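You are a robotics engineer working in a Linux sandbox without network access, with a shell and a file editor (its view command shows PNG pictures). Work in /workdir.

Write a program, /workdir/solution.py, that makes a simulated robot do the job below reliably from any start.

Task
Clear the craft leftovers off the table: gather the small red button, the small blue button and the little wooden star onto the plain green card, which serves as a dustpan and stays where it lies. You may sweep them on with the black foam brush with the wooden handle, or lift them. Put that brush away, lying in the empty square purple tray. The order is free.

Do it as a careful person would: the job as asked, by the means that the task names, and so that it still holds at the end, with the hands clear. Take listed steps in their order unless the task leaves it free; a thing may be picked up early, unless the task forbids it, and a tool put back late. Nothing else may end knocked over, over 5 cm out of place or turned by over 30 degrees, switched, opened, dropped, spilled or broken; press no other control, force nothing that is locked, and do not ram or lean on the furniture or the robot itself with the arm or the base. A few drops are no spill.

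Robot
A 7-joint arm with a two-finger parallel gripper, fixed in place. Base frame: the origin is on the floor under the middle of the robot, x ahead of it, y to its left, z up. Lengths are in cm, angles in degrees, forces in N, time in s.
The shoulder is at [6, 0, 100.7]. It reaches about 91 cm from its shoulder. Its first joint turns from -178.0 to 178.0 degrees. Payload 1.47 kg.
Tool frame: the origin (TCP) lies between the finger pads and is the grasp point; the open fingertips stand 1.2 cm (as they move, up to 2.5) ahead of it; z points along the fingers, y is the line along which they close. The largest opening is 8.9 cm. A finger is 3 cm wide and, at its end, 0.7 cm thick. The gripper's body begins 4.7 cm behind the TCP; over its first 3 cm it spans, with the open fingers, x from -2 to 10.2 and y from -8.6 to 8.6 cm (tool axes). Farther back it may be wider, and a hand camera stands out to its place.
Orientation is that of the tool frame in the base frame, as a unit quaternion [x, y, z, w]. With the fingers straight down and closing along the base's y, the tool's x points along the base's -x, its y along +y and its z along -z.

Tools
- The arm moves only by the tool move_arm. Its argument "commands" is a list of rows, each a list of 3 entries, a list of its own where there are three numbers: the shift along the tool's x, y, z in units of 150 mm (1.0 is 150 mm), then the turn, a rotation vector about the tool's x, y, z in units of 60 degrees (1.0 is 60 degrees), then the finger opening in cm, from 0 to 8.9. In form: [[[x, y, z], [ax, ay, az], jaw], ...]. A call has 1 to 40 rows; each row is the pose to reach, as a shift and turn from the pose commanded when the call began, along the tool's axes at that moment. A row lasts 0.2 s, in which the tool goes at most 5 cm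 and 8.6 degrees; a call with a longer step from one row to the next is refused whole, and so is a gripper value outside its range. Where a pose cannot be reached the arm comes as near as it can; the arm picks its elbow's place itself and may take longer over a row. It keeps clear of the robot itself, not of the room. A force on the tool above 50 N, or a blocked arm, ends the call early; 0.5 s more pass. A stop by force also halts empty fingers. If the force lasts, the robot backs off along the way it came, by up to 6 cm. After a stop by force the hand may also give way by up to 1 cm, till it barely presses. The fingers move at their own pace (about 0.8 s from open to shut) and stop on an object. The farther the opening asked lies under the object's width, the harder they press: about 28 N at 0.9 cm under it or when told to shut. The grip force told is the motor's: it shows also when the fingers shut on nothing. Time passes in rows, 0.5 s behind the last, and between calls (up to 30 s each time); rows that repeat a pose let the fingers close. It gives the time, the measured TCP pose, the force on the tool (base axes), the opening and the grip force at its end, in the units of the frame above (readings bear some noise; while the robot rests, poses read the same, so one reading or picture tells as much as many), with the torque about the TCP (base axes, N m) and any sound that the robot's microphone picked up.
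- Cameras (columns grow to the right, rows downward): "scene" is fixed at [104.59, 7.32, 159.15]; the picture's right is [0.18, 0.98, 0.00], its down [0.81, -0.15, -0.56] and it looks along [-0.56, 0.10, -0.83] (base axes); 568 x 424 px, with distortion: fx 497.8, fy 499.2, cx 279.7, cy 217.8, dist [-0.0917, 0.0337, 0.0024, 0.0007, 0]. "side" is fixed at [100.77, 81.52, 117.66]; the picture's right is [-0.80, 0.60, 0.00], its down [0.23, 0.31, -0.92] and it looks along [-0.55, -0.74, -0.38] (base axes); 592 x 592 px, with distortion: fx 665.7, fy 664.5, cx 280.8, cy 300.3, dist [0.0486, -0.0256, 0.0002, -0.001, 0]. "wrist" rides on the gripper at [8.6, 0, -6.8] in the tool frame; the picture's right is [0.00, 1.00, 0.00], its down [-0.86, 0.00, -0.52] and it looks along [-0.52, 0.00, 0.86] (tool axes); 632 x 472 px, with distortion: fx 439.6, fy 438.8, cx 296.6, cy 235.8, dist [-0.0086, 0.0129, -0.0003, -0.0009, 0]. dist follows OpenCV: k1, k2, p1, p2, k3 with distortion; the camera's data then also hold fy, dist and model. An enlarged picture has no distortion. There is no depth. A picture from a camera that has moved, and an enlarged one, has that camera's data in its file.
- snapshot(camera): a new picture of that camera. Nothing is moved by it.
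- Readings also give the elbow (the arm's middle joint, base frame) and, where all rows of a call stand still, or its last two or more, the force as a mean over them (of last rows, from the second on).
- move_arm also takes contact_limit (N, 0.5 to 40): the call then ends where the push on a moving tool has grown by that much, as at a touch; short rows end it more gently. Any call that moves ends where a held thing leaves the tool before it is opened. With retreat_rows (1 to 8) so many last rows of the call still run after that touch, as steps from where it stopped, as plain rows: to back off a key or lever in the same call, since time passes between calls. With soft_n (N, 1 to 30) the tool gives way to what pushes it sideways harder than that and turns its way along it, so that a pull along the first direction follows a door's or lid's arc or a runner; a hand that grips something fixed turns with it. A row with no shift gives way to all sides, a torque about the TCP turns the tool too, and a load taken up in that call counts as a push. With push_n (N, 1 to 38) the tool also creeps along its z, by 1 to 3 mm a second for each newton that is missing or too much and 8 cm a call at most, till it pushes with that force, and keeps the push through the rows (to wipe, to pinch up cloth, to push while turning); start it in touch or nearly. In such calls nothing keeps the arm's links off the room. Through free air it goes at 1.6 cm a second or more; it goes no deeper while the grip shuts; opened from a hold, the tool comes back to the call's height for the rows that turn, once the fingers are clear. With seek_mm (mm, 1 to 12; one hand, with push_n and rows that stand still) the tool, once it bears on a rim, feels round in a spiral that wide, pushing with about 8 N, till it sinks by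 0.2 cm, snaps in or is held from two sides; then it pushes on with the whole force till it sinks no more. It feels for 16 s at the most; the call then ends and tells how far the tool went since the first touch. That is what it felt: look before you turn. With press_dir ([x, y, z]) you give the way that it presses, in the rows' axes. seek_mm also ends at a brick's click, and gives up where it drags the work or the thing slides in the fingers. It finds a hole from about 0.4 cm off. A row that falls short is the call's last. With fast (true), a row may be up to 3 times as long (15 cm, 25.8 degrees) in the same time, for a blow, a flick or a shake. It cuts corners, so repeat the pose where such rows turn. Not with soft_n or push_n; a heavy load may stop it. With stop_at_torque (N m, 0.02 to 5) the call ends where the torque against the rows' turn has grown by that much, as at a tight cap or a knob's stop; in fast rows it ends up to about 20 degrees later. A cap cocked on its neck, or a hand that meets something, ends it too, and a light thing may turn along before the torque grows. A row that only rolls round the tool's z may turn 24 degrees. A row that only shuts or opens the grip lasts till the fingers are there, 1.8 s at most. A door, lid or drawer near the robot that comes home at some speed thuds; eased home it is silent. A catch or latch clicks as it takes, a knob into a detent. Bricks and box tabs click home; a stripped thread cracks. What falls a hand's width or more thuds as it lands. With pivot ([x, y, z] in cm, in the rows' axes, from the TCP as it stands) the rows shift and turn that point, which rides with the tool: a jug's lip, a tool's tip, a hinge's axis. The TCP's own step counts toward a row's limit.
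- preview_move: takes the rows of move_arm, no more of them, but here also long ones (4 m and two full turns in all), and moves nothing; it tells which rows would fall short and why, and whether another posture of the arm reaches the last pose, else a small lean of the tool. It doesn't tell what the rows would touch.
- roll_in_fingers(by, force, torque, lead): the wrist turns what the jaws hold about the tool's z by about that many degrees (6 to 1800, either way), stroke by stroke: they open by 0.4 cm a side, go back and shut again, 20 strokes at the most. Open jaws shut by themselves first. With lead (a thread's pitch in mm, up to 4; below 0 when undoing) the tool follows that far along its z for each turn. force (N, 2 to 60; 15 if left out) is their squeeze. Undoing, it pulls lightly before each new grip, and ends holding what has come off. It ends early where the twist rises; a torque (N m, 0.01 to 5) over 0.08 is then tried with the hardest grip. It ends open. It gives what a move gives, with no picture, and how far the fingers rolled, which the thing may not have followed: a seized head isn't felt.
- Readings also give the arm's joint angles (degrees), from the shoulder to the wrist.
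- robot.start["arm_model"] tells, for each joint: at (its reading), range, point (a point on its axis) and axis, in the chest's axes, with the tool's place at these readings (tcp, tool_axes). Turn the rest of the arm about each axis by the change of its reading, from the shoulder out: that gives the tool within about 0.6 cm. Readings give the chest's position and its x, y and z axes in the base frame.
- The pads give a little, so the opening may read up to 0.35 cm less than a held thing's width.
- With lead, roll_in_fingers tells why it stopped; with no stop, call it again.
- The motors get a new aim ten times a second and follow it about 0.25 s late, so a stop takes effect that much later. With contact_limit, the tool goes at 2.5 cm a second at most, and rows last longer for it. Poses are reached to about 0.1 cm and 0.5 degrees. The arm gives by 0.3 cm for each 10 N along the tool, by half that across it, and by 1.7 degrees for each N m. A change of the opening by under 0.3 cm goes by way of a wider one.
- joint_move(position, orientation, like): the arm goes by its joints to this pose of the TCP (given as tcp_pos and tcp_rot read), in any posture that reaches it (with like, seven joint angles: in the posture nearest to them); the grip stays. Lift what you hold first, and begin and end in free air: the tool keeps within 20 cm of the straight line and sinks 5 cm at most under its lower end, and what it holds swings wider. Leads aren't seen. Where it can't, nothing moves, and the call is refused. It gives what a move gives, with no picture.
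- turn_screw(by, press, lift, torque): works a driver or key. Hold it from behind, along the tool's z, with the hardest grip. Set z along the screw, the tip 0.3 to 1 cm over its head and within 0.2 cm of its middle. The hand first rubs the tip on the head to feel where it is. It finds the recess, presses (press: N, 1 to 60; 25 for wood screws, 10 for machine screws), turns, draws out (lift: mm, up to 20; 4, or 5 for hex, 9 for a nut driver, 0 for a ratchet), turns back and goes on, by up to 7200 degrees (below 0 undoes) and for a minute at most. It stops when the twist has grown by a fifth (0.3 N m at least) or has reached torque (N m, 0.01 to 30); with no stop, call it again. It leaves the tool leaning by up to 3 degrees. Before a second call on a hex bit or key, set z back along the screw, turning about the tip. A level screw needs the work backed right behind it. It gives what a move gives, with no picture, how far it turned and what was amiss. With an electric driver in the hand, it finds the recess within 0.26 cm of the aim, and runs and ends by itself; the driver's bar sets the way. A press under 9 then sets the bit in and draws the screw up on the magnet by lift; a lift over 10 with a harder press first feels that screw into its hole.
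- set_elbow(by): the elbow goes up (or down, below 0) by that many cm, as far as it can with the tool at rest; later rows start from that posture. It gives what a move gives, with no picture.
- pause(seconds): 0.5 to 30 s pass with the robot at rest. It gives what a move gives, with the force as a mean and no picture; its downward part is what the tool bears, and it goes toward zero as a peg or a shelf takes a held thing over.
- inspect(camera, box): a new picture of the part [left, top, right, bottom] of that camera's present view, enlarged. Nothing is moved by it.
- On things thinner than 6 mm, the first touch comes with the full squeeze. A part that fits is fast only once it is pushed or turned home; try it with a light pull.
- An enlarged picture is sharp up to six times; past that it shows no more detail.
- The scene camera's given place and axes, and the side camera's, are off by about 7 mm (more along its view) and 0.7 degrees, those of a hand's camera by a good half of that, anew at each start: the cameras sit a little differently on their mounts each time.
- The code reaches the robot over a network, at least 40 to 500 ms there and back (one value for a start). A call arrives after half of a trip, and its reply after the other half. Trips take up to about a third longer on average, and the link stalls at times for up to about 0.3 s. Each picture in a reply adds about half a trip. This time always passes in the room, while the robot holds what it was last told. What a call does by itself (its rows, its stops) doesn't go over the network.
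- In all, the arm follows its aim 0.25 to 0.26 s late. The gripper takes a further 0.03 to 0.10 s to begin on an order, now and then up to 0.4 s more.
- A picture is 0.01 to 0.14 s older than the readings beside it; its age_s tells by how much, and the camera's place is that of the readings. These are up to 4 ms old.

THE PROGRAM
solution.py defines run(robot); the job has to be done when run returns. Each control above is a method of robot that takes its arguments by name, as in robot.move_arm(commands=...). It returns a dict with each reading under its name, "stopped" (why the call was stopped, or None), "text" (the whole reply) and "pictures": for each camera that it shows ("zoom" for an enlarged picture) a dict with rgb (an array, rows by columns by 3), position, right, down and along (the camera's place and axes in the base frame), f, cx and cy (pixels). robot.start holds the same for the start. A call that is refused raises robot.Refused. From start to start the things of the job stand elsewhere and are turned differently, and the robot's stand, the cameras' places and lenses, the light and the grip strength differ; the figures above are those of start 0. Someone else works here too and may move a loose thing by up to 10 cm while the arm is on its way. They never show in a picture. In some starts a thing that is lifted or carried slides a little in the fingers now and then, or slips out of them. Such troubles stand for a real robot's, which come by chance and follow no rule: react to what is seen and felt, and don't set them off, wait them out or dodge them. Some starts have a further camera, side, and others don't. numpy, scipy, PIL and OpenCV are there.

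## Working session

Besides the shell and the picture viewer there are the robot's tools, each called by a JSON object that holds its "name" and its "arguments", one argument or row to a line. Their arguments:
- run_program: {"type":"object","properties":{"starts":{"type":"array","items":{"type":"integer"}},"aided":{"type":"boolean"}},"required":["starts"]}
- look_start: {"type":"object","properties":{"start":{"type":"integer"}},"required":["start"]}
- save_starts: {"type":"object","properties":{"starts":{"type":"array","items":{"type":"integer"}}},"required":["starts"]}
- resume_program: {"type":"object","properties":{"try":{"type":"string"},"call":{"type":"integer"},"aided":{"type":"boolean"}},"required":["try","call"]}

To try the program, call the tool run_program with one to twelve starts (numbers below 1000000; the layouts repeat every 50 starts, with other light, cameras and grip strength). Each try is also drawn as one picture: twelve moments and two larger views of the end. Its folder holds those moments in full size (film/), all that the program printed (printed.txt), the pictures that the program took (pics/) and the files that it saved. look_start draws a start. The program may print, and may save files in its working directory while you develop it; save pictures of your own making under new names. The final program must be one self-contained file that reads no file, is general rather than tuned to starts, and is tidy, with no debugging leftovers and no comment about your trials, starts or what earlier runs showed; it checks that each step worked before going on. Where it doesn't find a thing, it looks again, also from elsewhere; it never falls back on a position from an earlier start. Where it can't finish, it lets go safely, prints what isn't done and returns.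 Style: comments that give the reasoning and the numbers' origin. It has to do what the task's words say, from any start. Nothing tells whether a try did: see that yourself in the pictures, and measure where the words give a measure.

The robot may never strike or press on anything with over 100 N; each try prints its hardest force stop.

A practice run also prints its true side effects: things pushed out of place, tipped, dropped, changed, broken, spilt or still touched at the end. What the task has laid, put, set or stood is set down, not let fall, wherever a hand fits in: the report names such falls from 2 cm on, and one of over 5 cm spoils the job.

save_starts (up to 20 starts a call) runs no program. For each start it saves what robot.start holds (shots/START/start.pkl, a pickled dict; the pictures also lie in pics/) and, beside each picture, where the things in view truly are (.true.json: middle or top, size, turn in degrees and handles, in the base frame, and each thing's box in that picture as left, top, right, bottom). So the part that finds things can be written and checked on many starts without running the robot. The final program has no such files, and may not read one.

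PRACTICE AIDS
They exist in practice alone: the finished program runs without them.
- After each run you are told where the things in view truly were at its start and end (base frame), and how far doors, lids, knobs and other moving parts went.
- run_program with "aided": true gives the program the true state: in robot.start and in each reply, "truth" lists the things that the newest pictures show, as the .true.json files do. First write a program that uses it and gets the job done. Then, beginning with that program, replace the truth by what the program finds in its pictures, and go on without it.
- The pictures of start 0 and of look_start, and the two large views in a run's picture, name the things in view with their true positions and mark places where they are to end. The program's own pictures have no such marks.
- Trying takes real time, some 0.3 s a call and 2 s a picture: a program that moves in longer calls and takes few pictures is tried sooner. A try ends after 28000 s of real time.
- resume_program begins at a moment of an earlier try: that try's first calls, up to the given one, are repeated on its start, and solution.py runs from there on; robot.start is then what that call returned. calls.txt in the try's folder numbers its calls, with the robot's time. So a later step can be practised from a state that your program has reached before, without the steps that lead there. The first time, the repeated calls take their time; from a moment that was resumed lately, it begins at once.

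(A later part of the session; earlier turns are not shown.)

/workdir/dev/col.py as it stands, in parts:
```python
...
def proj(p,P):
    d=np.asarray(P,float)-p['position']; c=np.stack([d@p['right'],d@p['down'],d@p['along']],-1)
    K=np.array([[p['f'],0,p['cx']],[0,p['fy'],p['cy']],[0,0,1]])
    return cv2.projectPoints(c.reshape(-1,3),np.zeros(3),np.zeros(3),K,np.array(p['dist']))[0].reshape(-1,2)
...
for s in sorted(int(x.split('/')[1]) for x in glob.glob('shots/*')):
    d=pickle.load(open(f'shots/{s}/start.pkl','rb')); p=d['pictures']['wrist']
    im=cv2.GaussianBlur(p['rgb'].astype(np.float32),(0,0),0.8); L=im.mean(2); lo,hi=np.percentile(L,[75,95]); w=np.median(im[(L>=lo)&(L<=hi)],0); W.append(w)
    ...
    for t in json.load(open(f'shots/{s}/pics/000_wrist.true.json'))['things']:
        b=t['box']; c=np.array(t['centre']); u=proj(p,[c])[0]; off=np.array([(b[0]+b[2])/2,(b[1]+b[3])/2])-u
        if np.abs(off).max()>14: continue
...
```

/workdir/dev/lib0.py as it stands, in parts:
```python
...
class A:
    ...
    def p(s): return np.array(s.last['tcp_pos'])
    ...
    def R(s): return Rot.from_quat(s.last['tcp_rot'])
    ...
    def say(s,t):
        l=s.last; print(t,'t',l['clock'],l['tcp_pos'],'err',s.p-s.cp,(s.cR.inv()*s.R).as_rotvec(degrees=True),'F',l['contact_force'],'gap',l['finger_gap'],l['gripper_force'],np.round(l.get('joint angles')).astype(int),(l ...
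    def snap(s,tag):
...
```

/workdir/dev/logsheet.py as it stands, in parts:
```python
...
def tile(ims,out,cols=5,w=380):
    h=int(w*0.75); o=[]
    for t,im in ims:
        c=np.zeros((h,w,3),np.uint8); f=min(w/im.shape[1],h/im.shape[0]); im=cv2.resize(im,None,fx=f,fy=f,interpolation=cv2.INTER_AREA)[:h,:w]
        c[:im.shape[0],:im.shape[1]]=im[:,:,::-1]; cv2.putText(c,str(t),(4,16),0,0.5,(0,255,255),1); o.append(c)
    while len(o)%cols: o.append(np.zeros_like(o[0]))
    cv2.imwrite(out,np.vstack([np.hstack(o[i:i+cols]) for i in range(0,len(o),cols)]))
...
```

View /workdir/dev/o.png

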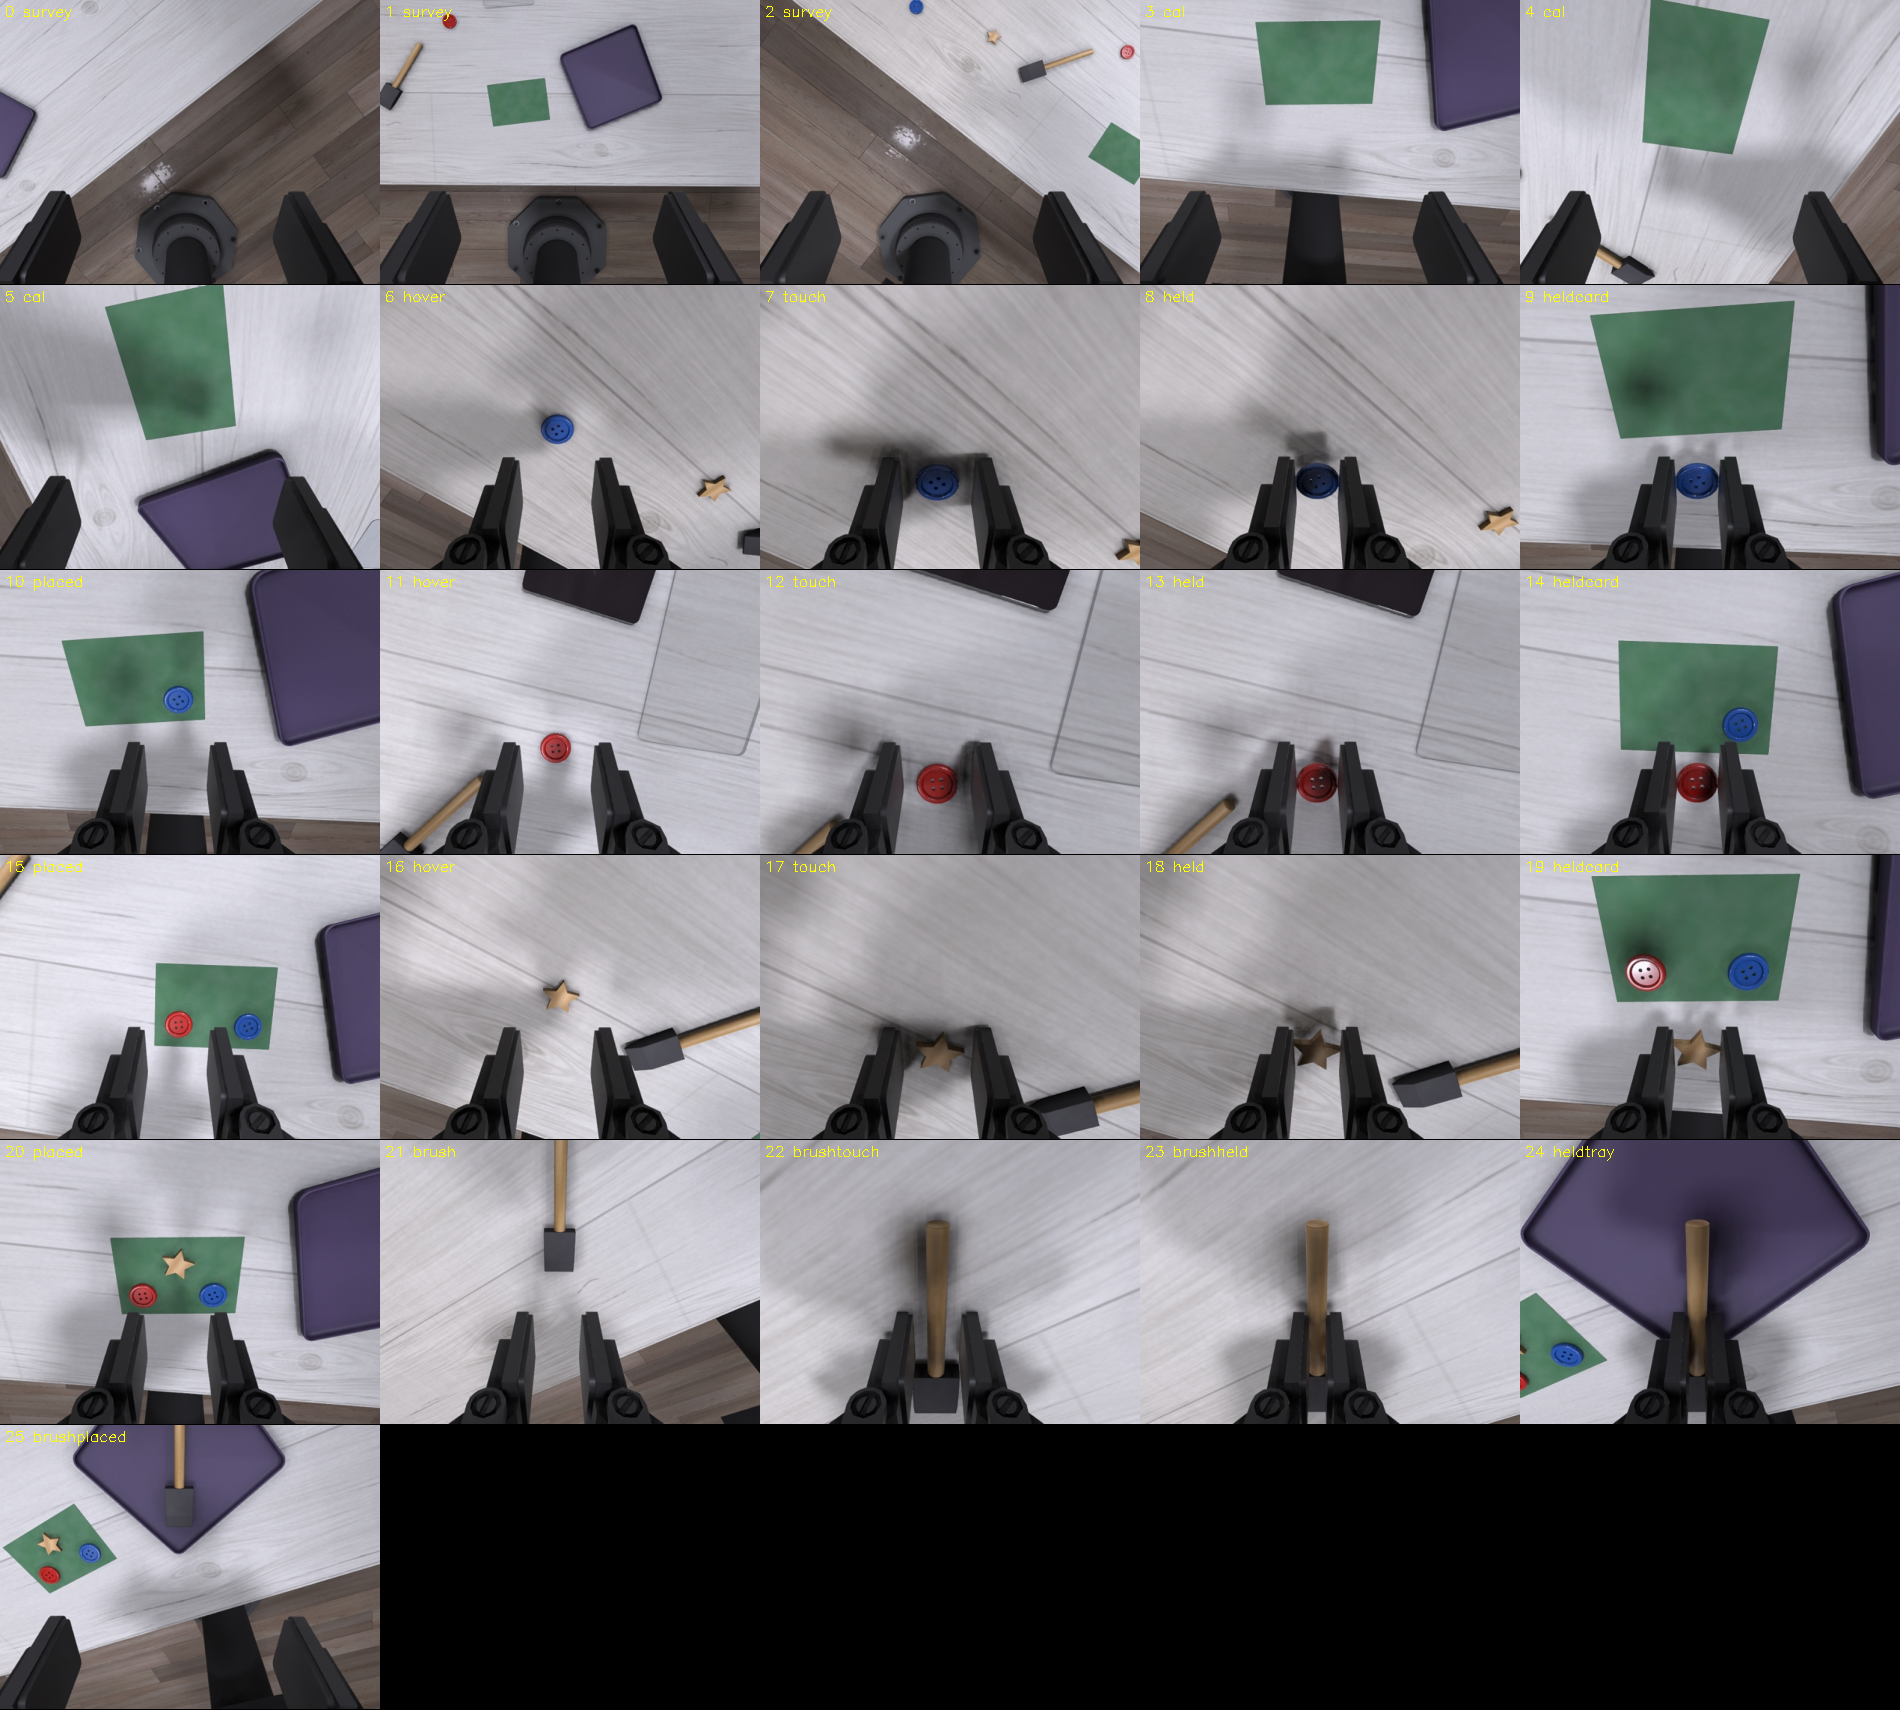

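```bash
cd /workdir; sed -i "s/        b=t\['box'\]; c=/        if 'box' not in t: continue\n        b=t['box']; c=/" dev/col.py; python3 dev/col.py
```

```text
card 32 [-0.4  -0.39 -0.37 -0.35 -0.33] [-0.27 -0.26 -0.25 -0.23 -0.22] [0.41 0.45 0.49 0.52 0.6 ]
red 37 [0.09 0.54 1.05 1.33 1.39] [-0.13 -0.09 -0.03  0.02  0.05] [0.38 0.4  0.46 0.6  1.01]
foam 31 [-0.01 -0.    0.01  0.02  0.05] [0.02 0.03 0.04 0.05 0.07] [0.32 0.33 0.36 0.39 0.43]
floor 55 [-0.28  0.08  0.09  0.1   0.13] [-0.21 -0.1  -0.08 -0.06 -0.03] [0.28 0.35 0.41 0.46 0.65]
table1 60 [-0.05 -0.02 -0.01 -0.01 -0.  ] [-0.04 -0.03 -0.02 -0.01 -0.01] [0.8  0.82 0.84 0.86 0.92]
table99 60 [0.01 0.01 0.01 0.02 0.05] [0.   0.01 0.01 0.03 0.04] [1.   1.02 1.04 1.09 1.22]
blue 28 [-0.69 -0.63 -0.48 -0.37 -0.25] [0.49 0.54 0.59 0.63 0.64] [0.39 0.43 0.48 0.52 0.59]
handle 28 [0.06 0.11 0.18 0.19 0.21] [-0.37 -0.33 -0.3  -0.17 -0.08] [0.38 0.54 0.69 0.8  0.83]
tray 20 [0.07 0.08 0.1  0.11 0.12] [0.21 0.24 0.27 0.29 0.29] [0.37 0.4  0.43 0.48 0.49]
star 24 [0.11 0.15 0.17 0.19 0.2 ] [-0.34 -0.33 -0.27 -0.2  -0.18] [0.71 0.74 0.78 0.87 0.94]
[[180.62 195.99 216.78 241.19 254.79]
 [174.2  191.57 213.04 235.02 254.78]
 [173.04 180.79 206.57 224.16 254.77]]
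[]
```

```bash
cd /workdir; cp solution.py dev/aided0.py; cat > solution.py <<'E'
"""Lift two buttons and a star onto the green card, and lay the foam brush in the purple tray.

The wrist camera surveys the table, the fingers feel its height, and the camera's mount is
measured on the card. Then each thing is looked at closely, pinched with the fingertips at the
table, carried low and set down by touch. Things can be moved by someone or slip, so every place
is looked at right before it is used, and every result afterwards.

Lengths are in cm, angles in degrees, forces in N; places are in the base frame.
"""
from dataclasses import dataclass, replace
from itertools import combinations

import cv2
import numpy as np
from scipy.optimize import least_squares
from scipy.spatial.transform import Rotation


class Setback(Exception):
    """A step did not work. The hand is freed and the thing gets another turn."""


def unit(angle):
    return np.array([np.cos(np.radians(angle)), np.sin(np.radians(angle))])


def turned(points, angle):
    c, s = unit(angle)
    return np.asarray(points, float) @ np.array([[c, s], [-s, c]])


def wrapped(angle, period=360.0):
    return (angle + period / 2) % period - period / 2


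def grid(*axes):
    """All combinations of the values given for each coordinate, one point a row."""
    return np.stack(np.meshgrid(*axes, indexing="ij"), -1).reshape(-1, len(axes)).astype(float)


# ------------------------------------------------------------------------------------ the things

def rectangle(x0, x1, width):
    return np.array([[x0, -width / 2], [x1, -width / 2], [x1, width / 2], [x0, width / 2]])


@dataclass(frozen=True, eq=False)
class Thing:
    name: str
    colour: str
    outline: np.ndarray  # of the part in that colour, seen from above
    period: float        # the outline repeats after this turn (0: round)
    level: float         # height of the outline that a camera sees, above the table
    radius: float        # of the circle round the whole thing
    convex: bool = True


# Sizes are the things' own. A plain body's silhouette is centred on its half height; the star's
# burnt sides are dark, so its outline is that of its top.
DISC = np.array([1.1 * unit(a) for a in range(0, 360, 10)])
POINTS = np.array([(0.55 if k % 2 else 1.25) * unit(36 * k) for k in range(10)])
RED = Thing("red button", "red", DISC, 0, 0.2, 1.1)
BLUE = Thing("blue button", "blue", DISC, 0, 0.2, 1.1)
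STAR = Thing("star", "wood", POINTS, 72, 0.35, 1.25, convex=False)
CARD = Thing("card", "green", rectangle(-4.6, 4.6, 6.6), 180, 0.0, 5.7)
TRAY = Thing("tray", "purple", rectangle(-6.25, 6.25, 12.5), 90, 0.5, 8.9)
BRUSH = Thing("brush", "wood", rectangle(-2.2, 5.7, 0.85), 360, 0.45, 5.9, convex=False)
BRUSH_HEAD = rectangle(-5.7, -2.2, 2.4)
PIECES = (RED, BLUE, STAR)
TRAY_FLOOR = 0.35  # above the table
TRAY_WALL = 0.35   # thickness


@dataclass(frozen=True)
class Sighting:
    xy: np.ndarray
    yaw: float
    fit: float    # overlap of outline and colour patch, over their union
    shown: float  # share of the outline that the picture shows

    def to_base(self, points):
        return self.xy + turned(points, self.yaw)

    def margin(self, thing, points):
        """How far the points lie inside this rectangular thing (below 0: outside)."""
        local = turned(np.atleast_2d(points) - self.xy, -self.yaw)
        return float((thing.outline.max(0) - np.abs(local)).min())


# -------------------------------------------------------------------------------------- the hand

SHOULDER = np.array([6.0, 0.0, 100.7])
# From the arm model: the TCP lies 24.7 ahead of the sixth joint's level and 7.6 beside that
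# joint, and the two long links span 64.9 at most. Some bend is kept so that the arm stays exact.
HAND_LENGTH, WRIST_OFFSET, ARM_SPAN = 24.7, 7.6, 63.3
MAX_LEAN = 42    # brings the fingertips 85 from the shoulder's axis
MAX_TWIST = 100  # hand yaw off the outward direction; the last joint ends at 175
CAMERA_IN_TOOL = np.array([8.6, 0.0, -6.8])
FINGER_WIDTH, FINGER_THICKNESS, WIDE_OPEN = 3.0, 0.7, 8.9


def fingertip(gap):
    """How far the tips stand ahead of the TCP: they swing on 5.5 cm links, 1.24 to 2.54."""
    return np.sqrt(5.5 ** 2 - (gap / 2 - 0.9) ** 2) - 2.96


def finger_ends(gap, shut_to=None):
    """Tool-frame points that cover the fingers' end faces, and their way in to `shut_to`."""
    across = np.linspace((shut_to or gap) / 2, gap / 2 + FINGER_THICKNESS, 4)
    return grid(np.linspace(-FINGER_WIDTH / 2, FINGER_WIDTH / 2, 7), [*across, *-across], [fingertip(gap)])


def outward(xy):
    """The direction from the shoulder to a place."""
    return np.degrees(np.arctan2(xy[1] - SHOULDER[1], xy[0] - SHOULDER[0]))


@dataclass(frozen=True)
class Pose:
    """A tool pose with the fingers about downward.

    `yaw` is the direction of the camera's side of the hand. `lean` swings the fingers from the
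    vertical, towards the camera's side and to its left; it turns along with the yaw, so a change
    of yaw alone keeps a held thing level.
    """
    position: np.ndarray
    yaw: float
    lean: np.ndarray

    @property
    def rotation(self):
        return (Rotation.from_euler("z", self.yaw, degrees=True)
                * Rotation.from_rotvec([self.lean[1], -self.lean[0], 0], degrees=True)
                * Rotation.from_euler("x", np.pi))

    @staticmethod
    def of(position, rotation):
        z = rotation.apply([0, 0, 1])
        swing = z[:2] * np.degrees(np.arccos(min(-z[2], 1.0))) / max(np.hypot(*z[:2]), 1e-9)
        x = (Rotation.from_rotvec([-swing[1], swing[0], 0], degrees=True) * rotation).apply([1, 0, 0])
        yaw = np.degrees(np.arctan2(x[1], x[0]))
        return Pose(np.array(position, float), yaw, turned(swing, -yaw))

    @staticmethod
    def over(xy, z, yaw, lean, point, gap):
        """The tool-frame `point` above `xy`, and the lowest finger corner at the height `z`."""
        pose = Pose(np.zeros(3), yaw, np.array(lean, float))
        return pose.shifted([*(xy - pose.to_base(point)[:2]), z - pose.lowest(gap)])

    def to_base(self, points):
        return self.position + self.rotation.apply(points)

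    def lowest(self, gap):
        return self.to_base(finger_ends(gap))[:, 2].min()

    def shifted(self, by):
        return replace(self, position=self.position + by)

    def towards(self, goal, share):
        return Pose(*(a + share * (b - a) for a, b in
                      ((self.position, goal.position), (self.yaw, goal.yaw), (self.lean, goal.lean))))

    def in_reach(self):
        z = self.rotation.apply([0, 0, 1])
        wrist = self.position - HAND_LENGTH * z - SHOULDER
        along = wrist @ z
        return np.hypot(along, np.linalg.norm(wrist - along * z) - WRIST_OFFSET) <= ARM_SPAN


def leaning_to_reach(pose_for, lean, direction, headroom=0.0):
    """`pose_for(lean)` with the least further lean that reaches it and `headroom` above, or None."""
    for more in range(MAX_LEAN + 1):
        pose = pose_for(np.asarray(lean, float) + more * unit(direction))
        if np.linalg.norm(pose.lean) > MAX_LEAN:
            break
        if pose.in_reach() and pose.shifted([0, 0, headroom]).in_reach():
            return pose
    return None


class Arm:
    """Moves to absolute poses. Rows count from the commanded pose, so that is kept track of."""

    def __init__(self, robot):
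        self.robot = robot
        self.reading = robot.start
        self.pose = self.measured
        self.jaw = WIDE_OPEN

    @property
    def measured(self):
        return Pose.of(self.reading["tcp_pos"], Rotation.from_quat(self.reading["tcp_rot"]))

    @property
    def gap(self):
        return self.reading["finger_gap"]

    def unfold(self, goal):
        """Goes to `goal`, elbow up and camera outward.

        There the last joint is in the middle of its range, and leaning out lifts the camera.
        """
        try:
            self.reading = self.robot.joint_move(
                position=goal.position.tolist(), orientation=goal.rotation.as_quat().tolist(),
                like=[float(outward(goal.position)), 0, 0, 110, 0, 45, 0])
            self.pose = goal
        except self.robot.Refused:
            # Turn by rows instead, the way round that unwinds the last joint.
            unwound = outward(self.pose.position) - self.reading["joint angles"][6]
            self.pose = replace(self.pose, yaw=unwound + wrapped(self.pose.yaw - unwound))
            self.move(goal)

    def move(self, goal, jaw=None, step=4.0, rest=0, contact_limit=None):
        """Goes straight to `goal`, `step` cm a row, then rests some rows. Tells why it stopped."""
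        self.jaw = self.jaw if jaw is None else jaw
        start = self.pose
        turn = abs(goal.yaw - start.yaw) + np.linalg.norm(goal.lean - start.lean)
        # A row may turn 8.6 degrees; 20 rows a call stay under half a turn.
        count = int(np.ceil(max(np.linalg.norm(goal.position - start.position) / step, turn / 7.5, 1)))
        path = [start.towards(goal, (k + 1) / count) for k in range(count)] + [goal] * rest
        per_call = 20 if turn > 150 else 40
        options = {"contact_limit": contact_limit} if contact_limit else {}
        for first in range(0, len(path), per_call):
            part, back = path[first:first + per_call], self.pose.rotation.inv()
            rows = [[(back.apply(p.position - self.pose.position) / 15).tolist(),
                     ((back * p.rotation).as_rotvec(degrees=True) / 60).tolist(), float(self.jaw)] for p in part]
            self.reading = self.robot.move_arm(commands=rows, **options)
            self.pose = part[-1]
            if self.reading["stopped"]:
                break
        self._follow_reading(start, goal)
        return self.reading["stopped"]

    def _follow_reading(self, start, goal):
        measured = self.measured

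        def off(pose):  # a degree counts as 0.3 cm, the way the fingertips go round the wrist
            return (np.linalg.norm(pose.position - measured.position)
                    + 0.3 * np.degrees((pose.rotation.inv() * measured.rotation).magnitude()))

        if self.reading["stopped"]:  # the commanded pose stays on the path, where the tool got to
            self.pose = min((start.towards(goal, s) for s in np.linspace(0, 1, 201)), key=off)
        # Poses are reached with a scatter of 0.1 cm: follow the readings slowly, unless far off.
        self.pose = self.pose.towards(measured, 0.15 if off(self.pose) < 0.8 else 1.0)


# ---------------------------------------------------------------------------------------- seeing

# A colour is a direction in the plane (log R/G, log B/G) once the table is balanced to white,
# which shadows leave alone. Name: hue, tolerance, least saturation (about half the thing's own).
COLOURS = {"red": (0, 25, 0.25), "blue": (128, 26, 0.25), "green": (-146, 35, 0.2),
           "purple": (68, 32, 0.14), "wood": (-60, 24, 0.17)}
FARTHEST = 86  # from the shoulder's axis; what lies beyond is no thing of the job


class Camera:
    """A picture's geometry. `mount` corrects it: a shift and a rotation vector in its own axes."""

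    def __init__(self, picture, mount=np.zeros(6)):
        axes = np.column_stack([picture["right"], picture["down"], picture["along"]])
        self.position = picture["position"] + axes @ mount[:3]
        self.axes = axes @ Rotation.from_rotvec(mount[3:], degrees=True).as_matrix()
        self.focal = np.array([picture["f"], picture.get("fy", picture["f"])])
        self.centre = np.array([picture["cx"], picture["cy"]])
        self.dist = np.array(picture.get("dist", np.zeros(5)), float)

    def pixels(self, points):
        local = (points - self.position) @ self.axes
        # Far outside the picture the lens polynomial would fold back into it.
        x, y = np.clip(local[..., :2] / np.maximum(local[..., 2:], 0.1), -1.2, 1.2).T
        k1, k2, p1, p2, k3 = self.dist
        r2 = x * x + y * y
        radial = 1 + r2 * (k1 + r2 * (k2 + r2 * k3))
        bent = np.array([x * radial + 2 * p1 * x * y + p2 * (r2 + 2 * x * x),
                         y * radial + 2 * p2 * x * y + p1 * (r2 + 2 * y * y)])
        return bent.T * self.focal + self.centre

    def on_plane(self, pixels, z):
        bent = (np.asarray(pixels, float).reshape(-1, 1, 2) - self.centre) / self.focal
        straight = cv2.undistortPoints(bent, np.eye(3), self.dist).reshape(-1, 2)
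        rays = np.column_stack([straight, np.ones(len(straight))]) @ self.axes.T
        return self.position[:2] + rays[:, :2] * (z - self.position[2]) / np.minimum(rays[:, 2:], -1e-3)


class Chart:
    """A square of a level plane in cells, rows along y and columns along x, filled from a picture."""

    def __init__(self, camera, centre, z, half, cell):
        count = int(np.ceil(half / cell))
        self.cell, self.corner = cell, np.asarray(centre) - count * cell
        x, y = np.meshgrid(*(c + cell * np.arange(2 * count + 1) for c in self.corner))
        self.places = np.dstack([x, y])
        self.lookup = camera.pixels(np.dstack([x, y, np.full_like(x, z)])).astype(np.float32, order="C")

    def of(self, image):
        return cv2.remap(image.astype(np.float32), self.lookup, None, cv2.INTER_LINEAR)

    def read(self, values, places):
        cells = np.clip(np.round((places - self.corner) / self.cell).astype(int), 0, len(values) - 1)
        return values[cells[:, 1], cells[:, 0]]


def stamp(outline, radius, cell):
    """The filled outline in a square of cells, with its origin in the middle one."""
    count = int(np.ceil(radius / cell))
    image = np.zeros((2 * count + 1,) * 2, np.uint8)
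    cv2.fillPoly(image, [np.round((outline / cell + count) * 16).astype(np.int32)], 1, shift=4)
    return image.astype(np.float32)


class View:
    """A picture sorted into colours. `hiders` are convex bodies in front of it, as base-frame points."""

    def __init__(self, picture, mount=np.zeros(6), hiders=()):
        self.picture = picture
        self.camera = Camera(picture, mount)
        rgb = cv2.GaussianBlur(picture["rgb"].astype(np.float32), (0, 0), 0.8)
        hidden = np.zeros(rgb.shape[:2], np.uint8)
        for body in hiders:
            cv2.fillConvexPoly(hidden, cv2.convexHull(self.camera.pixels(body).astype(np.int32)), 1)
        self.clear = hidden == 0
        # The whitewashed table is the brightest large thing in any view.
        grey = rgb.mean(2)
        low, high = np.percentile(grey, [75, 95])
        balanced = rgb / np.maximum(np.median(rgb[(grey >= low) & (grey <= high)], axis=0), 1)
        self.light = balanced.mean(2)
        logs = np.log(balanced + 0.03)  # the offset keeps grain in black from making colours
        red, blue = logs[..., 0] - logs[..., 1], logs[..., 2] - logs[..., 1]
        hue, saturation = np.degrees(np.arctan2(blue, red)), np.hypot(red, blue)
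        self.masks = {name: self.clear & (np.abs(wrapped(hue - centre)) < spread) & (saturation > least)
                      for name, (centre, spread, least) in COLOURS.items()}
        # Lit as the table is, wood has 0.7 of its brightness, the floor and the foam 0.4.
        self.masks["wood"] &= (self.light > 0.5) | ((saturation > 0.27) & (self.light > 0.3))
        self.foam = self.clear & (saturation < 0.14) & (self.light < 0.5)
        bare_table = (saturation < 0.14) & (self.light > 0.5)
        self.ground = bare_table | self.masks["green"] | self.masks["purple"]

    def patches(self, thing):
        """The connected areas of the thing's colour, as pixel outlines; small gaps are bridged."""
        mask = cv2.morphologyEx(self.masks[thing.colour].astype(np.uint8), cv2.MORPH_CLOSE, np.ones((3, 3)))
        if thing.radius > 2:
            mask = cv2.morphologyEx(mask, cv2.MORPH_OPEN, np.ones((3, 3)))
        outlines = cv2.findContours(mask, cv2.RETR_EXTERNAL, cv2.CHAIN_APPROX_NONE)[0]
        # The hull takes in glare and whatever lies on the thing.
        return [cv2.convexHull(o) if thing.convex else o for o in outlines if len(o) >= 16]

    def find(self, thing, table):
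        """All that may be the thing, wholly or partly shown, the best fit first."""
        z, found = table + thing.level, []
        for patch in self.patches(thing):
            outline = self.camera.on_plane(patch, z).astype(np.float32)
            share = cv2.contourArea(outline) / cv2.contourArea(thing.outline.astype(np.float32))
            centre, radius = cv2.minEnclosingCircle(outline)
            if (0.25 < share < 2.2 and radius < 1.4 * thing.radius
                    and np.linalg.norm(centre - SHOULDER[:2]) < FARTHEST):
                sighting = self._match(thing, patch, np.array(centre), z)
                if sighting.fit > 0.5:
                    found.append(sighting)
        return sorted(found, key=lambda s: -s.fit * min(s.shown + 0.2, 1))

    def _match(self, thing, patch, centre, z):
        """Lays the thing's outline where it covers most of the patch and least of anything else."""
        cell = min(thing.radius / 30, 0.1)
        chart = Chart(self.camera, centre, z, 1.8 * thing.radius, cell)
        clear = chart.of(self.clear)
        own = chart.of(cv2.drawContours(np.zeros(self.clear.shape, np.uint8), [patch], 0, 1, -1) * self.clear)
        parts = [(thing.outline, own)] + ([(BRUSH_HEAD, chart.of(self.foam))] if thing is BRUSH else [])

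        def best_at(yaw):
            scores = sum(cv2.matchTemplate(2 * mask - clear, stamp(turned(outline, yaw), thing.radius, cell),
                                           cv2.TM_CCORR) for outline, mask in parts)
            _, score, _, corner = cv2.minMaxLoc(scores)
            return score, yaw, corner

        _, yaw, corner = max(map(best_at, np.arange(0, max(thing.period, 1), 6)))
        if thing.period:
            _, yaw, corner = max(map(best_at, yaw + np.arange(-4, 4.1, 0.5)))
        fits, shown = [], []
        for outline, mask in parts:
            inside = stamp(turned(outline, yaw), thing.radius, cell)
            window = np.s_[corner[1]:corner[1] + len(inside), corner[0]:corner[0] + len(inside)]
            both, visible = (inside * mask[window]).sum(), (inside * clear[window]).sum()
            # The foam's grey is shared by shadows and the floor, so what lies round it is no misfit.
            fits.append(both / max(visible + (own.sum() - both if mask is own else 0), 1))
            shown.append(visible / inside.sum())
        return Sighting(chart.corner + cell * (np.array(corner) + len(inside) // 2), float(yaw),
                        float(min(fits)), float(np.mean(shown)))


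def table_height(views):
    """The level at which neighbouring views show the same detail in the same places."""
    details = [cv2.GaussianBlur(v.light, (0, 0), 3) - cv2.GaussianBlur(v.light, (0, 0), 12) for v in views]

    def agreement(z):
        charts = [Chart(v.camera, (60, 0), z, 45, 0.6) for v in views]
        laid = [(c.of(d), c.of(v.clear) > 0.99) for c, d, v in zip(charts, details, views)]
        pairs = [(a[in_a & in_b], b[in_a & in_b]) for (a, in_a), (b, in_b) in zip(laid, laid[1:])]
        a, b = (np.concatenate(side) for side in zip(*pairs))
        return a @ b / max(np.linalg.norm(a) * np.linalg.norm(b), 1e-9)

    return float(max(np.arange(60, 90, 0.5), key=agreement))  # any table that the arm can work on


def measure_mount(views, card, z):
    """The mount correction with which all views show the card's edge as one and the same rectangle.

    Also gives the typical misfit, which is large if the card was moved between the views.
    """
    edges = []
    for view in views:
        outlines = cv2.findContours(view.masks[CARD.colour].astype(np.uint8), cv2.RETR_EXTERNAL,
                                    cv2.CHAIN_APPROX_NONE)[0]
        edge = max(outlines, key=cv2.contourArea).reshape(-1, 2)[::3]
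        free = cv2.erode(view.clear.astype(np.uint8), np.ones((9, 9)), borderValue=0)
        edges.append(edge[free[edge[:, 1], edge[:, 0]] > 0])

    def misfit(p):
        mount, xy, yaw, half = p[:6], p[6:8], p[8], p[9:]
        points = np.vstack([Camera(v.picture, mount).on_plane(e, z) for v, e in zip(views, edges)])
        off_edge = (np.abs(turned(points - xy, -yaw)) - half).max(1)
        # The mount is said to be off by about 0.4 cm and 0.4 degrees; edges are good to 0.05 cm.
        return np.concatenate([off_edge / 0.05, mount / 0.4])

    result = least_squares(misfit, [0] * 6 + [*card.xy, card.yaw, *CARD.outline.max(0)], loss="soft_l1")
    return result.x[:6], 0.05 * np.percentile(np.abs(result.fun[:-6]), 85)


# --------------------------------------------------------------------------------------- the job

# Two rounds of survey poses as (position, yaw, lean). A lean of 31 points the camera straight
# down; from there it covers 65 cm across, so neighbouring views overlap and glare differs.
SURVEYS = ([((54, y, 112), 0, 31) for y in (0, -30, 30)],
           [((48, 40, 106), 40, 34), ((60, 14, 106), 0, 26), ((60, -14, 106), 0, 26), ((48, -40, 106), -40, 34)])
# Heights of the fingertips above the table. Whatever lies among the things is 1 cm high at most.
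CARRY_HEIGHT = 2.0  # so that a thing that slips has no way to fall
PEEK_HEIGHT = 3.5   # the lowest from which the camera takes in the card, past a full hand
HOVER_HEIGHT = 4.5  # from here a thing under the fingers is in the middle of the picture
WIDE_HEIGHT = 24.0  # shows 10 cm to all sides, as far as a thing may have been moved
LOOK_HEIGHT = {RED: 7, BLUE: 7, STAR: 7, CARD: 9, BRUSH: 12, TRAY: 17}  # the whole thing and its surroundings
TOUCH = 3.0  # force of a light touch, well above the readings' noise of 0.5
ROUNDS = 6


@dataclass(frozen=True)
class Grip:
    """What the hand holds: the thing's middle in the tool frame, and its yaw off the hand's."""
    thing: Thing
    point: np.ndarray
    twist: float


def jaws_for(thing):
    """Opening to come down with, the thing's width, and the opening to ask for a firm hold."""
    return (2.0, 0.85, 0.0) if thing is BRUSH else (3.3, 2.2, 1.3)


class Job:
    def __init__(self, robot):
        self.robot = robot
        self.arm = Arm(robot)
        self.mount = np.zeros(6)
        self.table = None
        self.seen = {}    # thing: its latest sighting
        self.grip = None
        self.failed = {thing: [] for thing in (BRUSH, *PIECES)}  # hand yaws of grasps that missed
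        self.left = [BRUSH, *PIECES]  # the brush goes first: that makes room round the pieces

    # ---- moving

    def holds(self):
        # Empty fingers close on to the asked opening, about 0.9 under the thing's width.
        return self.grip is not None and self.arm.gap > jaws_for(self.grip.thing)[2] + 0.4

    def check_hold(self):
        if self.grip and not self.holds():
            thing = self.grip.thing
            self.seen[thing] = replace(self.seen[thing], xy=self.arm.measured.to_base(self.grip.point)[:2])
            self.grip = None
            raise Setback("it slipped out of the fingers")

    def go(self, pose, **options):
        stopped = self.arm.move(pose, **options)
        self.check_hold()
        if stopped:
            raise Setback(f"the arm was stopped ({stopped})")

    def height(self):
        return self.arm.measured.lowest(self.arm.gap) - self.table

    def rise_to(self, height):
        if self.height() < height - 0.5:
            self.go(self.arm.pose.shifted([0, 0, height - self.height()]), step=1.0)

    def travel(self, pose, jaw=None):
        self.rise_to(CARRY_HEIGHT if self.grip else PEEK_HEIGHT)
        self.go(pose, jaw=jaw, step=3.0 if self.grip else 4.0)

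    def feel_down(self, level, force=TOUCH, beyond=0.7):
        """Lowers the fingertips till they, or what they hold, touch. Tells how far above `level`."""
        goal = self.arm.pose.shifted([0, 0, level - beyond - self.height()])
        self.arm.move(goal, step=0.12, contact_limit=force)
        return self.height() - level

    def level_at(self, xy):
        """Height above the table of what a thing at `xy` lies on."""
        return TRAY_FLOOR if TRAY in self.seen and self.seen[TRAY].margin(TRAY, xy) > 0 else 0.0

    # ---- looking

    def look(self):
        picture = self.robot.snapshot(camera="wrist")["pictures"]["wrist"]
        inner, tip = self.arm.gap / 2, fingertip(self.arm.gap)
        # Each finger is a thin end, a thicker shank and a knuckle: (width, from how far behind the tip).
        bodies = [grid([-1.6, 1.6], side * (inner + np.array([-0.1, width])), [tip - back, tip - 6.5])
                  for side in (-1, 1) for width, back in ((0.8, -0.1), (1.4, 1.5), (2.9, 3.6))]
        if self.grip and self.grip.thing is not BRUSH:
            bodies.append(self.grip.point + grid([-1.5, 1.5], [-1.3, 1.3], [-0.4, 0.4]))
        return View(picture, self.mount, [self.arm.measured.to_base(body) for body in bodies])

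    def look_at(self, xy, height, yaw):
        """Takes a picture with `xy` in the middle of the part that the fingers leave free."""
        gap = self.arm.gap if self.grip else WIDE_OPEN
        sight = np.array([-0.42, 0, 1])  # that part spans slopes of 0.05 to 0.77 off the tool's z

        def pose_for(lean):
            pose = Pose.over(xy, self.table + height, yaw, lean, CAMERA_IN_TOOL, gap)
            ray = pose.rotation.apply(sight)
            return pose.shifted([*(ray[:2] / ray[2] * (pose.to_base(CAMERA_IN_TOOL)[2] - self.table)), 0])

        pose = leaning_to_reach(pose_for, self.arm.pose.lean if self.grip else (0, 0), outward(xy) - yaw)
        if pose is None:
            raise Setback("the place to look from is out of reach")
        self.travel(pose, jaw=None if self.grip else WIDE_OPEN)
        return self.look()

    def recognise(self, view, thing):
        """Notes the thing if this close view shows it beyond doubt."""
        # The tray is larger than the view from a low hand, but its square is fixed by less.
        enough = 0.6 if thing is TRAY else 0.85
        sure = [s for s in view.find(thing, self.table) if s.shown > enough and s.fit > (0.75 if thing.convex else 0.6)]
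        if sure:
            self.seen[thing] = sure[0]
        return bool(sure)

    def survey(self, poses):
        views = []
        for position, yaw, lean in poses:
            pose = Pose(np.array(position, float), yaw, np.array([lean, 0.0]))
            self.go(pose, jaw=None if self.grip else WIDE_OPEN)
            views.append(self.look())
        return views

    def guesses(self, views, thing):
        """Where these views from afar suggest the thing to be, the likeliest first."""
        found = [s for view in views for s in view.find(thing, self.table) if s.shown > 0.75 or thing not in PIECES]
        distinct = []
        for sighting in sorted(found, key=lambda s: -s.fit * min(s.shown + 0.2, 1)):
            if all(np.linalg.norm(sighting.xy - other.xy) > 2 for other in distinct):
                distinct.append(sighting)
        return distinct[:3]

    def looking_yaw(self, thing, sighting):
        ahead = outward(sighting.xy)
        if self.grip and thing is CARD:  # the low view is wider than deep: the card lies across it
            return ahead + wrapped(sighting.yaw + 90 - ahead, 180)
        if self.grip and thing is TRAY:  # already turned as the brush is to be laid
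            return ahead + wrapped(sighting.yaw + 45 - self.grip.twist - ahead, 90)
        return ahead

    def leads(self, thing):
        """Places to look for the thing: where it was last, then what ever wider views suggest."""
        last = self.seen.get(thing)
        if last:
            yield last
        yield from self.guesses([View(self.robot.snapshot(camera="scene")["pictures"]["scene"])], thing)[:1]
        if last:
            yield from self.guesses([self.look_at(last.xy, WIDE_HEIGHT, outward(last.xy))], thing)
        for poses in SURVEYS:
            self.rise_to(PEEK_HEIGHT)
            yield from self.guesses(self.survey(poses), thing)

    def locate(self, thing):
        """Finds the thing afresh, and gives the close view that shows it."""
        height = PEEK_HEIGHT if self.grip else LOOK_HEIGHT[thing]
        for lead in self.leads(thing):
            for aside in (0, 30):  # a second look, from another side, gets past glare
                yaw = self.looking_yaw(thing, lead)
                view = self.look_at(lead.xy, height, yaw if self.grip else yaw + aside)
                if self.recognise(view, thing):
                    return view
                glimpses = self.guesses([view], thing)
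                if not glimpses:
                    break
                lead = glimpses[0]
        raise Setback(f"the {thing.name} was not found")

    # ---- getting ready

    def get_bearings(self):
        position, yaw, lean = SURVEYS[0][0]
        self.arm.unfold(Pose(np.array(position, float), yaw, np.array([lean, 0.0])))
        views = self.survey(SURVEYS[0])
        self.table = table_height(views)
        for thing in (CARD, TRAY, BRUSH, *PIECES):
            for sighting in self.guesses(views, thing)[:1]:
                self.seen[thing] = sighting
        print("DBG", self.table, {t.name: s for t, s in self.seen.items()})
        self.feel_table()
        self.calibrate()

    def feel_table(self):
        """Pictures give the height to about 1 cm; a 0.4 cm thin piece needs it ten times as well."""
        self.locate(CARD)  # a spot that is known to be flat and bare, and thin as paper
        xy, gap = self.seen[CARD].xy, 2.2
        pose = leaning_to_reach(lambda lean: Pose.over(xy, self.table + 2.5, outward(xy), lean, [0, 0, 2.5], gap),
                                (0, 0), 0)
        if pose is None:
            raise Setback("the card is out of reach")
        self.travel(pose, jaw=gap)
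        above = np.inf
        for _ in range(4):  # a real surface stops the hand twice at the same height
            before, above = above, self.feel_down(0, beyond=2.5)
            if self.arm.reading["stopped"] and abs(above - before) < 0.1:
                self.table += above
                print("DBG table", self.table)
                return
            self.go(self.arm.pose.shifted([0, 0, 0.4]))
        raise Setback("the table was not felt where the pictures show it")

    def calibrate(self):
        """The mount's error of 0.4 cm would land a finger on a piece; it shows when the hand turns."""
        for _ in range(3):
            views = [self.locate(CARD)]
            card = self.seen[CARD]
            views += [self.look_at(card.xy, height, outward(card.xy) + twist)
                      for twist, height in ((-80, 7), (0, 18), (80, 7))]
            if all(self.recognise(view, CARD) for view in views):
                mount, misfit = measure_mount(views, card, self.table)
                print("DBG mount", mount, misfit)
                if misfit < 0.08:
                    self.mount = mount
                    return
        print("The camera's mount could not be measured; going on with it as given.")

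    # ---- room for the fingers

    def free_room(self, view, xy, without=None):
        """A function that tells how far places round `xy` are from anything standing on the ground."""
        chart = Chart(view.camera, xy, self.table + 0.3, 9, 0.1)
        taken = chart.of(view.clear & ~view.ground) > 0.5
        taken = cv2.morphologyEx(taken.astype(np.uint8), cv2.MORPH_OPEN, np.ones((3, 3))) > 0  # wood grain
        if TRAY in self.seen:  # its wall has the colour of its floor
            tray = self.seen[TRAY]
            depth = (TRAY.outline.max() - np.abs(turned(chart.places - tray.xy, -tray.yaw))).min(-1)
            taken |= (depth > 0) & (depth < TRAY_WALL)
        if without:
            local = turned(chart.places - self.seen[without].xy, -self.seen[without].yaw)
            if without is BRUSH:
                taken &= (np.abs(local[..., 1]) > 0.9) | (np.abs(local[..., 0]) > 6.5)
            else:
                taken &= np.linalg.norm(local, axis=-1) > without.radius + 0.4
        distance = chart.cell * cv2.distanceTransform((~taken).astype(np.uint8), cv2.DIST_L2, 5)
        return lambda places: chart.read(distance, np.atleast_2d(places))

    @staticmethod
    def merit(pose, thing, room):
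        """Room for the fingers counts up to 0.7 cm; then an upright hand and an easy wrist."""
        opening, width, _ = jaws_for(thing)
        clearance = room(pose.to_base(finger_ends(opening, width))[:, :2])
        return (min(clearance.min(), 0.7) - (clearance == 0).mean() - 0.02 * np.linalg.norm(pose.lean)
                - 0.001 * abs(pose.yaw - outward(pose.position)))

    # ---- picking up

    def piece_grasps(self, piece):
        """Pinches round the piece. Both tips must reach the table, so the hand leans along them only."""
        sighting, opening = self.seen[piece], jaws_for(piece)[0]
        ahead, level = outward(sighting.xy), self.table + self.level_at(sighting.xy)

        def pinch(yaw, offset):
            def pose_for(lean):
                # Leaning, the pads come down to the piece only near their low corner. It is held where
                # their edge has risen by 0.08, and no nearer to the corner than the hand's scatter.
                from_corner = np.clip(0.08 / np.tan(np.radians(max(lean[0], 0.1))), 0.25, FINGER_WIDTH / 2)
                point = [from_corner - FINGER_WIDTH / 2, 0, fingertip(opening)]
                return Pose.over(sighting.xy + offset * unit(yaw), level, yaw, lean, point, opening)
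            return leaning_to_reach(pose_for, (0, 0), 0, HOVER_HEIGHT)

        for yaw in ahead + np.arange(-MAX_TWIST, MAX_TWIST + 1, 5):
            pose = pinch(yaw, 0.0)
            if pose and piece is STAR and pose.lean[0] < 8:
                # One point on one pad and two on the other: the star cannot turn.
                pose = pinch(yaw + wrapped(sighting.yaw + 90 - yaw, 36), 0.0)
            elif pose and piece is STAR:
                # A corner takes one point only: go across two, 0.39 off the middle, towards the third.
                yaw += wrapped(sighting.yaw - yaw, 36)
                pose = pinch(yaw, 0.39 if abs(wrapped(sighting.yaw - yaw, 72)) < 18 else -0.39)
            if pose:
                yield pose

    def brush_grasps(self):
        """Pinches across the handle, between the head and the handle's middle, where it balances."""
        brush, opening = self.seen[BRUSH], jaws_for(BRUSH)[0]
        ahead, level = outward(brush.xy), self.table + self.level_at(brush.xy)
        yaw = ahead + wrapped(brush.yaw - ahead, 180)
        for along in (0.5, 1.2, 1.9, 2.6):
            xy = brush.to_base([along, 0])
            pose = leaning_to_reach(
                lambda lean: Pose.over(xy, level, yaw, lean, [0, 0, fingertip(opening) - 0.3], opening),
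                (0, 0), ahead - yaw, HOVER_HEIGHT)
            if pose:
                yield pose

    def best_grasp(self, thing, view):
        room = self.free_room(view, self.seen[thing].xy, without=thing)
        poses = list(self.brush_grasps() if thing is BRUSH else self.piece_grasps(thing))
        if not poses:
            raise Setback("it lies out of reach")
        return max(poses, key=lambda pose: self.merit(pose, thing, room)
                   - sum(0.4 for yaw in self.failed[thing] if abs(wrapped(pose.yaw - yaw, 180)) < 25))

    def hover(self, thing, view):
        """Brings the open fingers above the thing, as a last look from there shows it."""
        for _ in range(4):
            planned, grasp = self.seen[thing], self.best_grasp(thing, view)
            self.travel(grasp.shifted([0, 0, HOVER_HEIGHT]), jaw=jaws_for(thing)[0])
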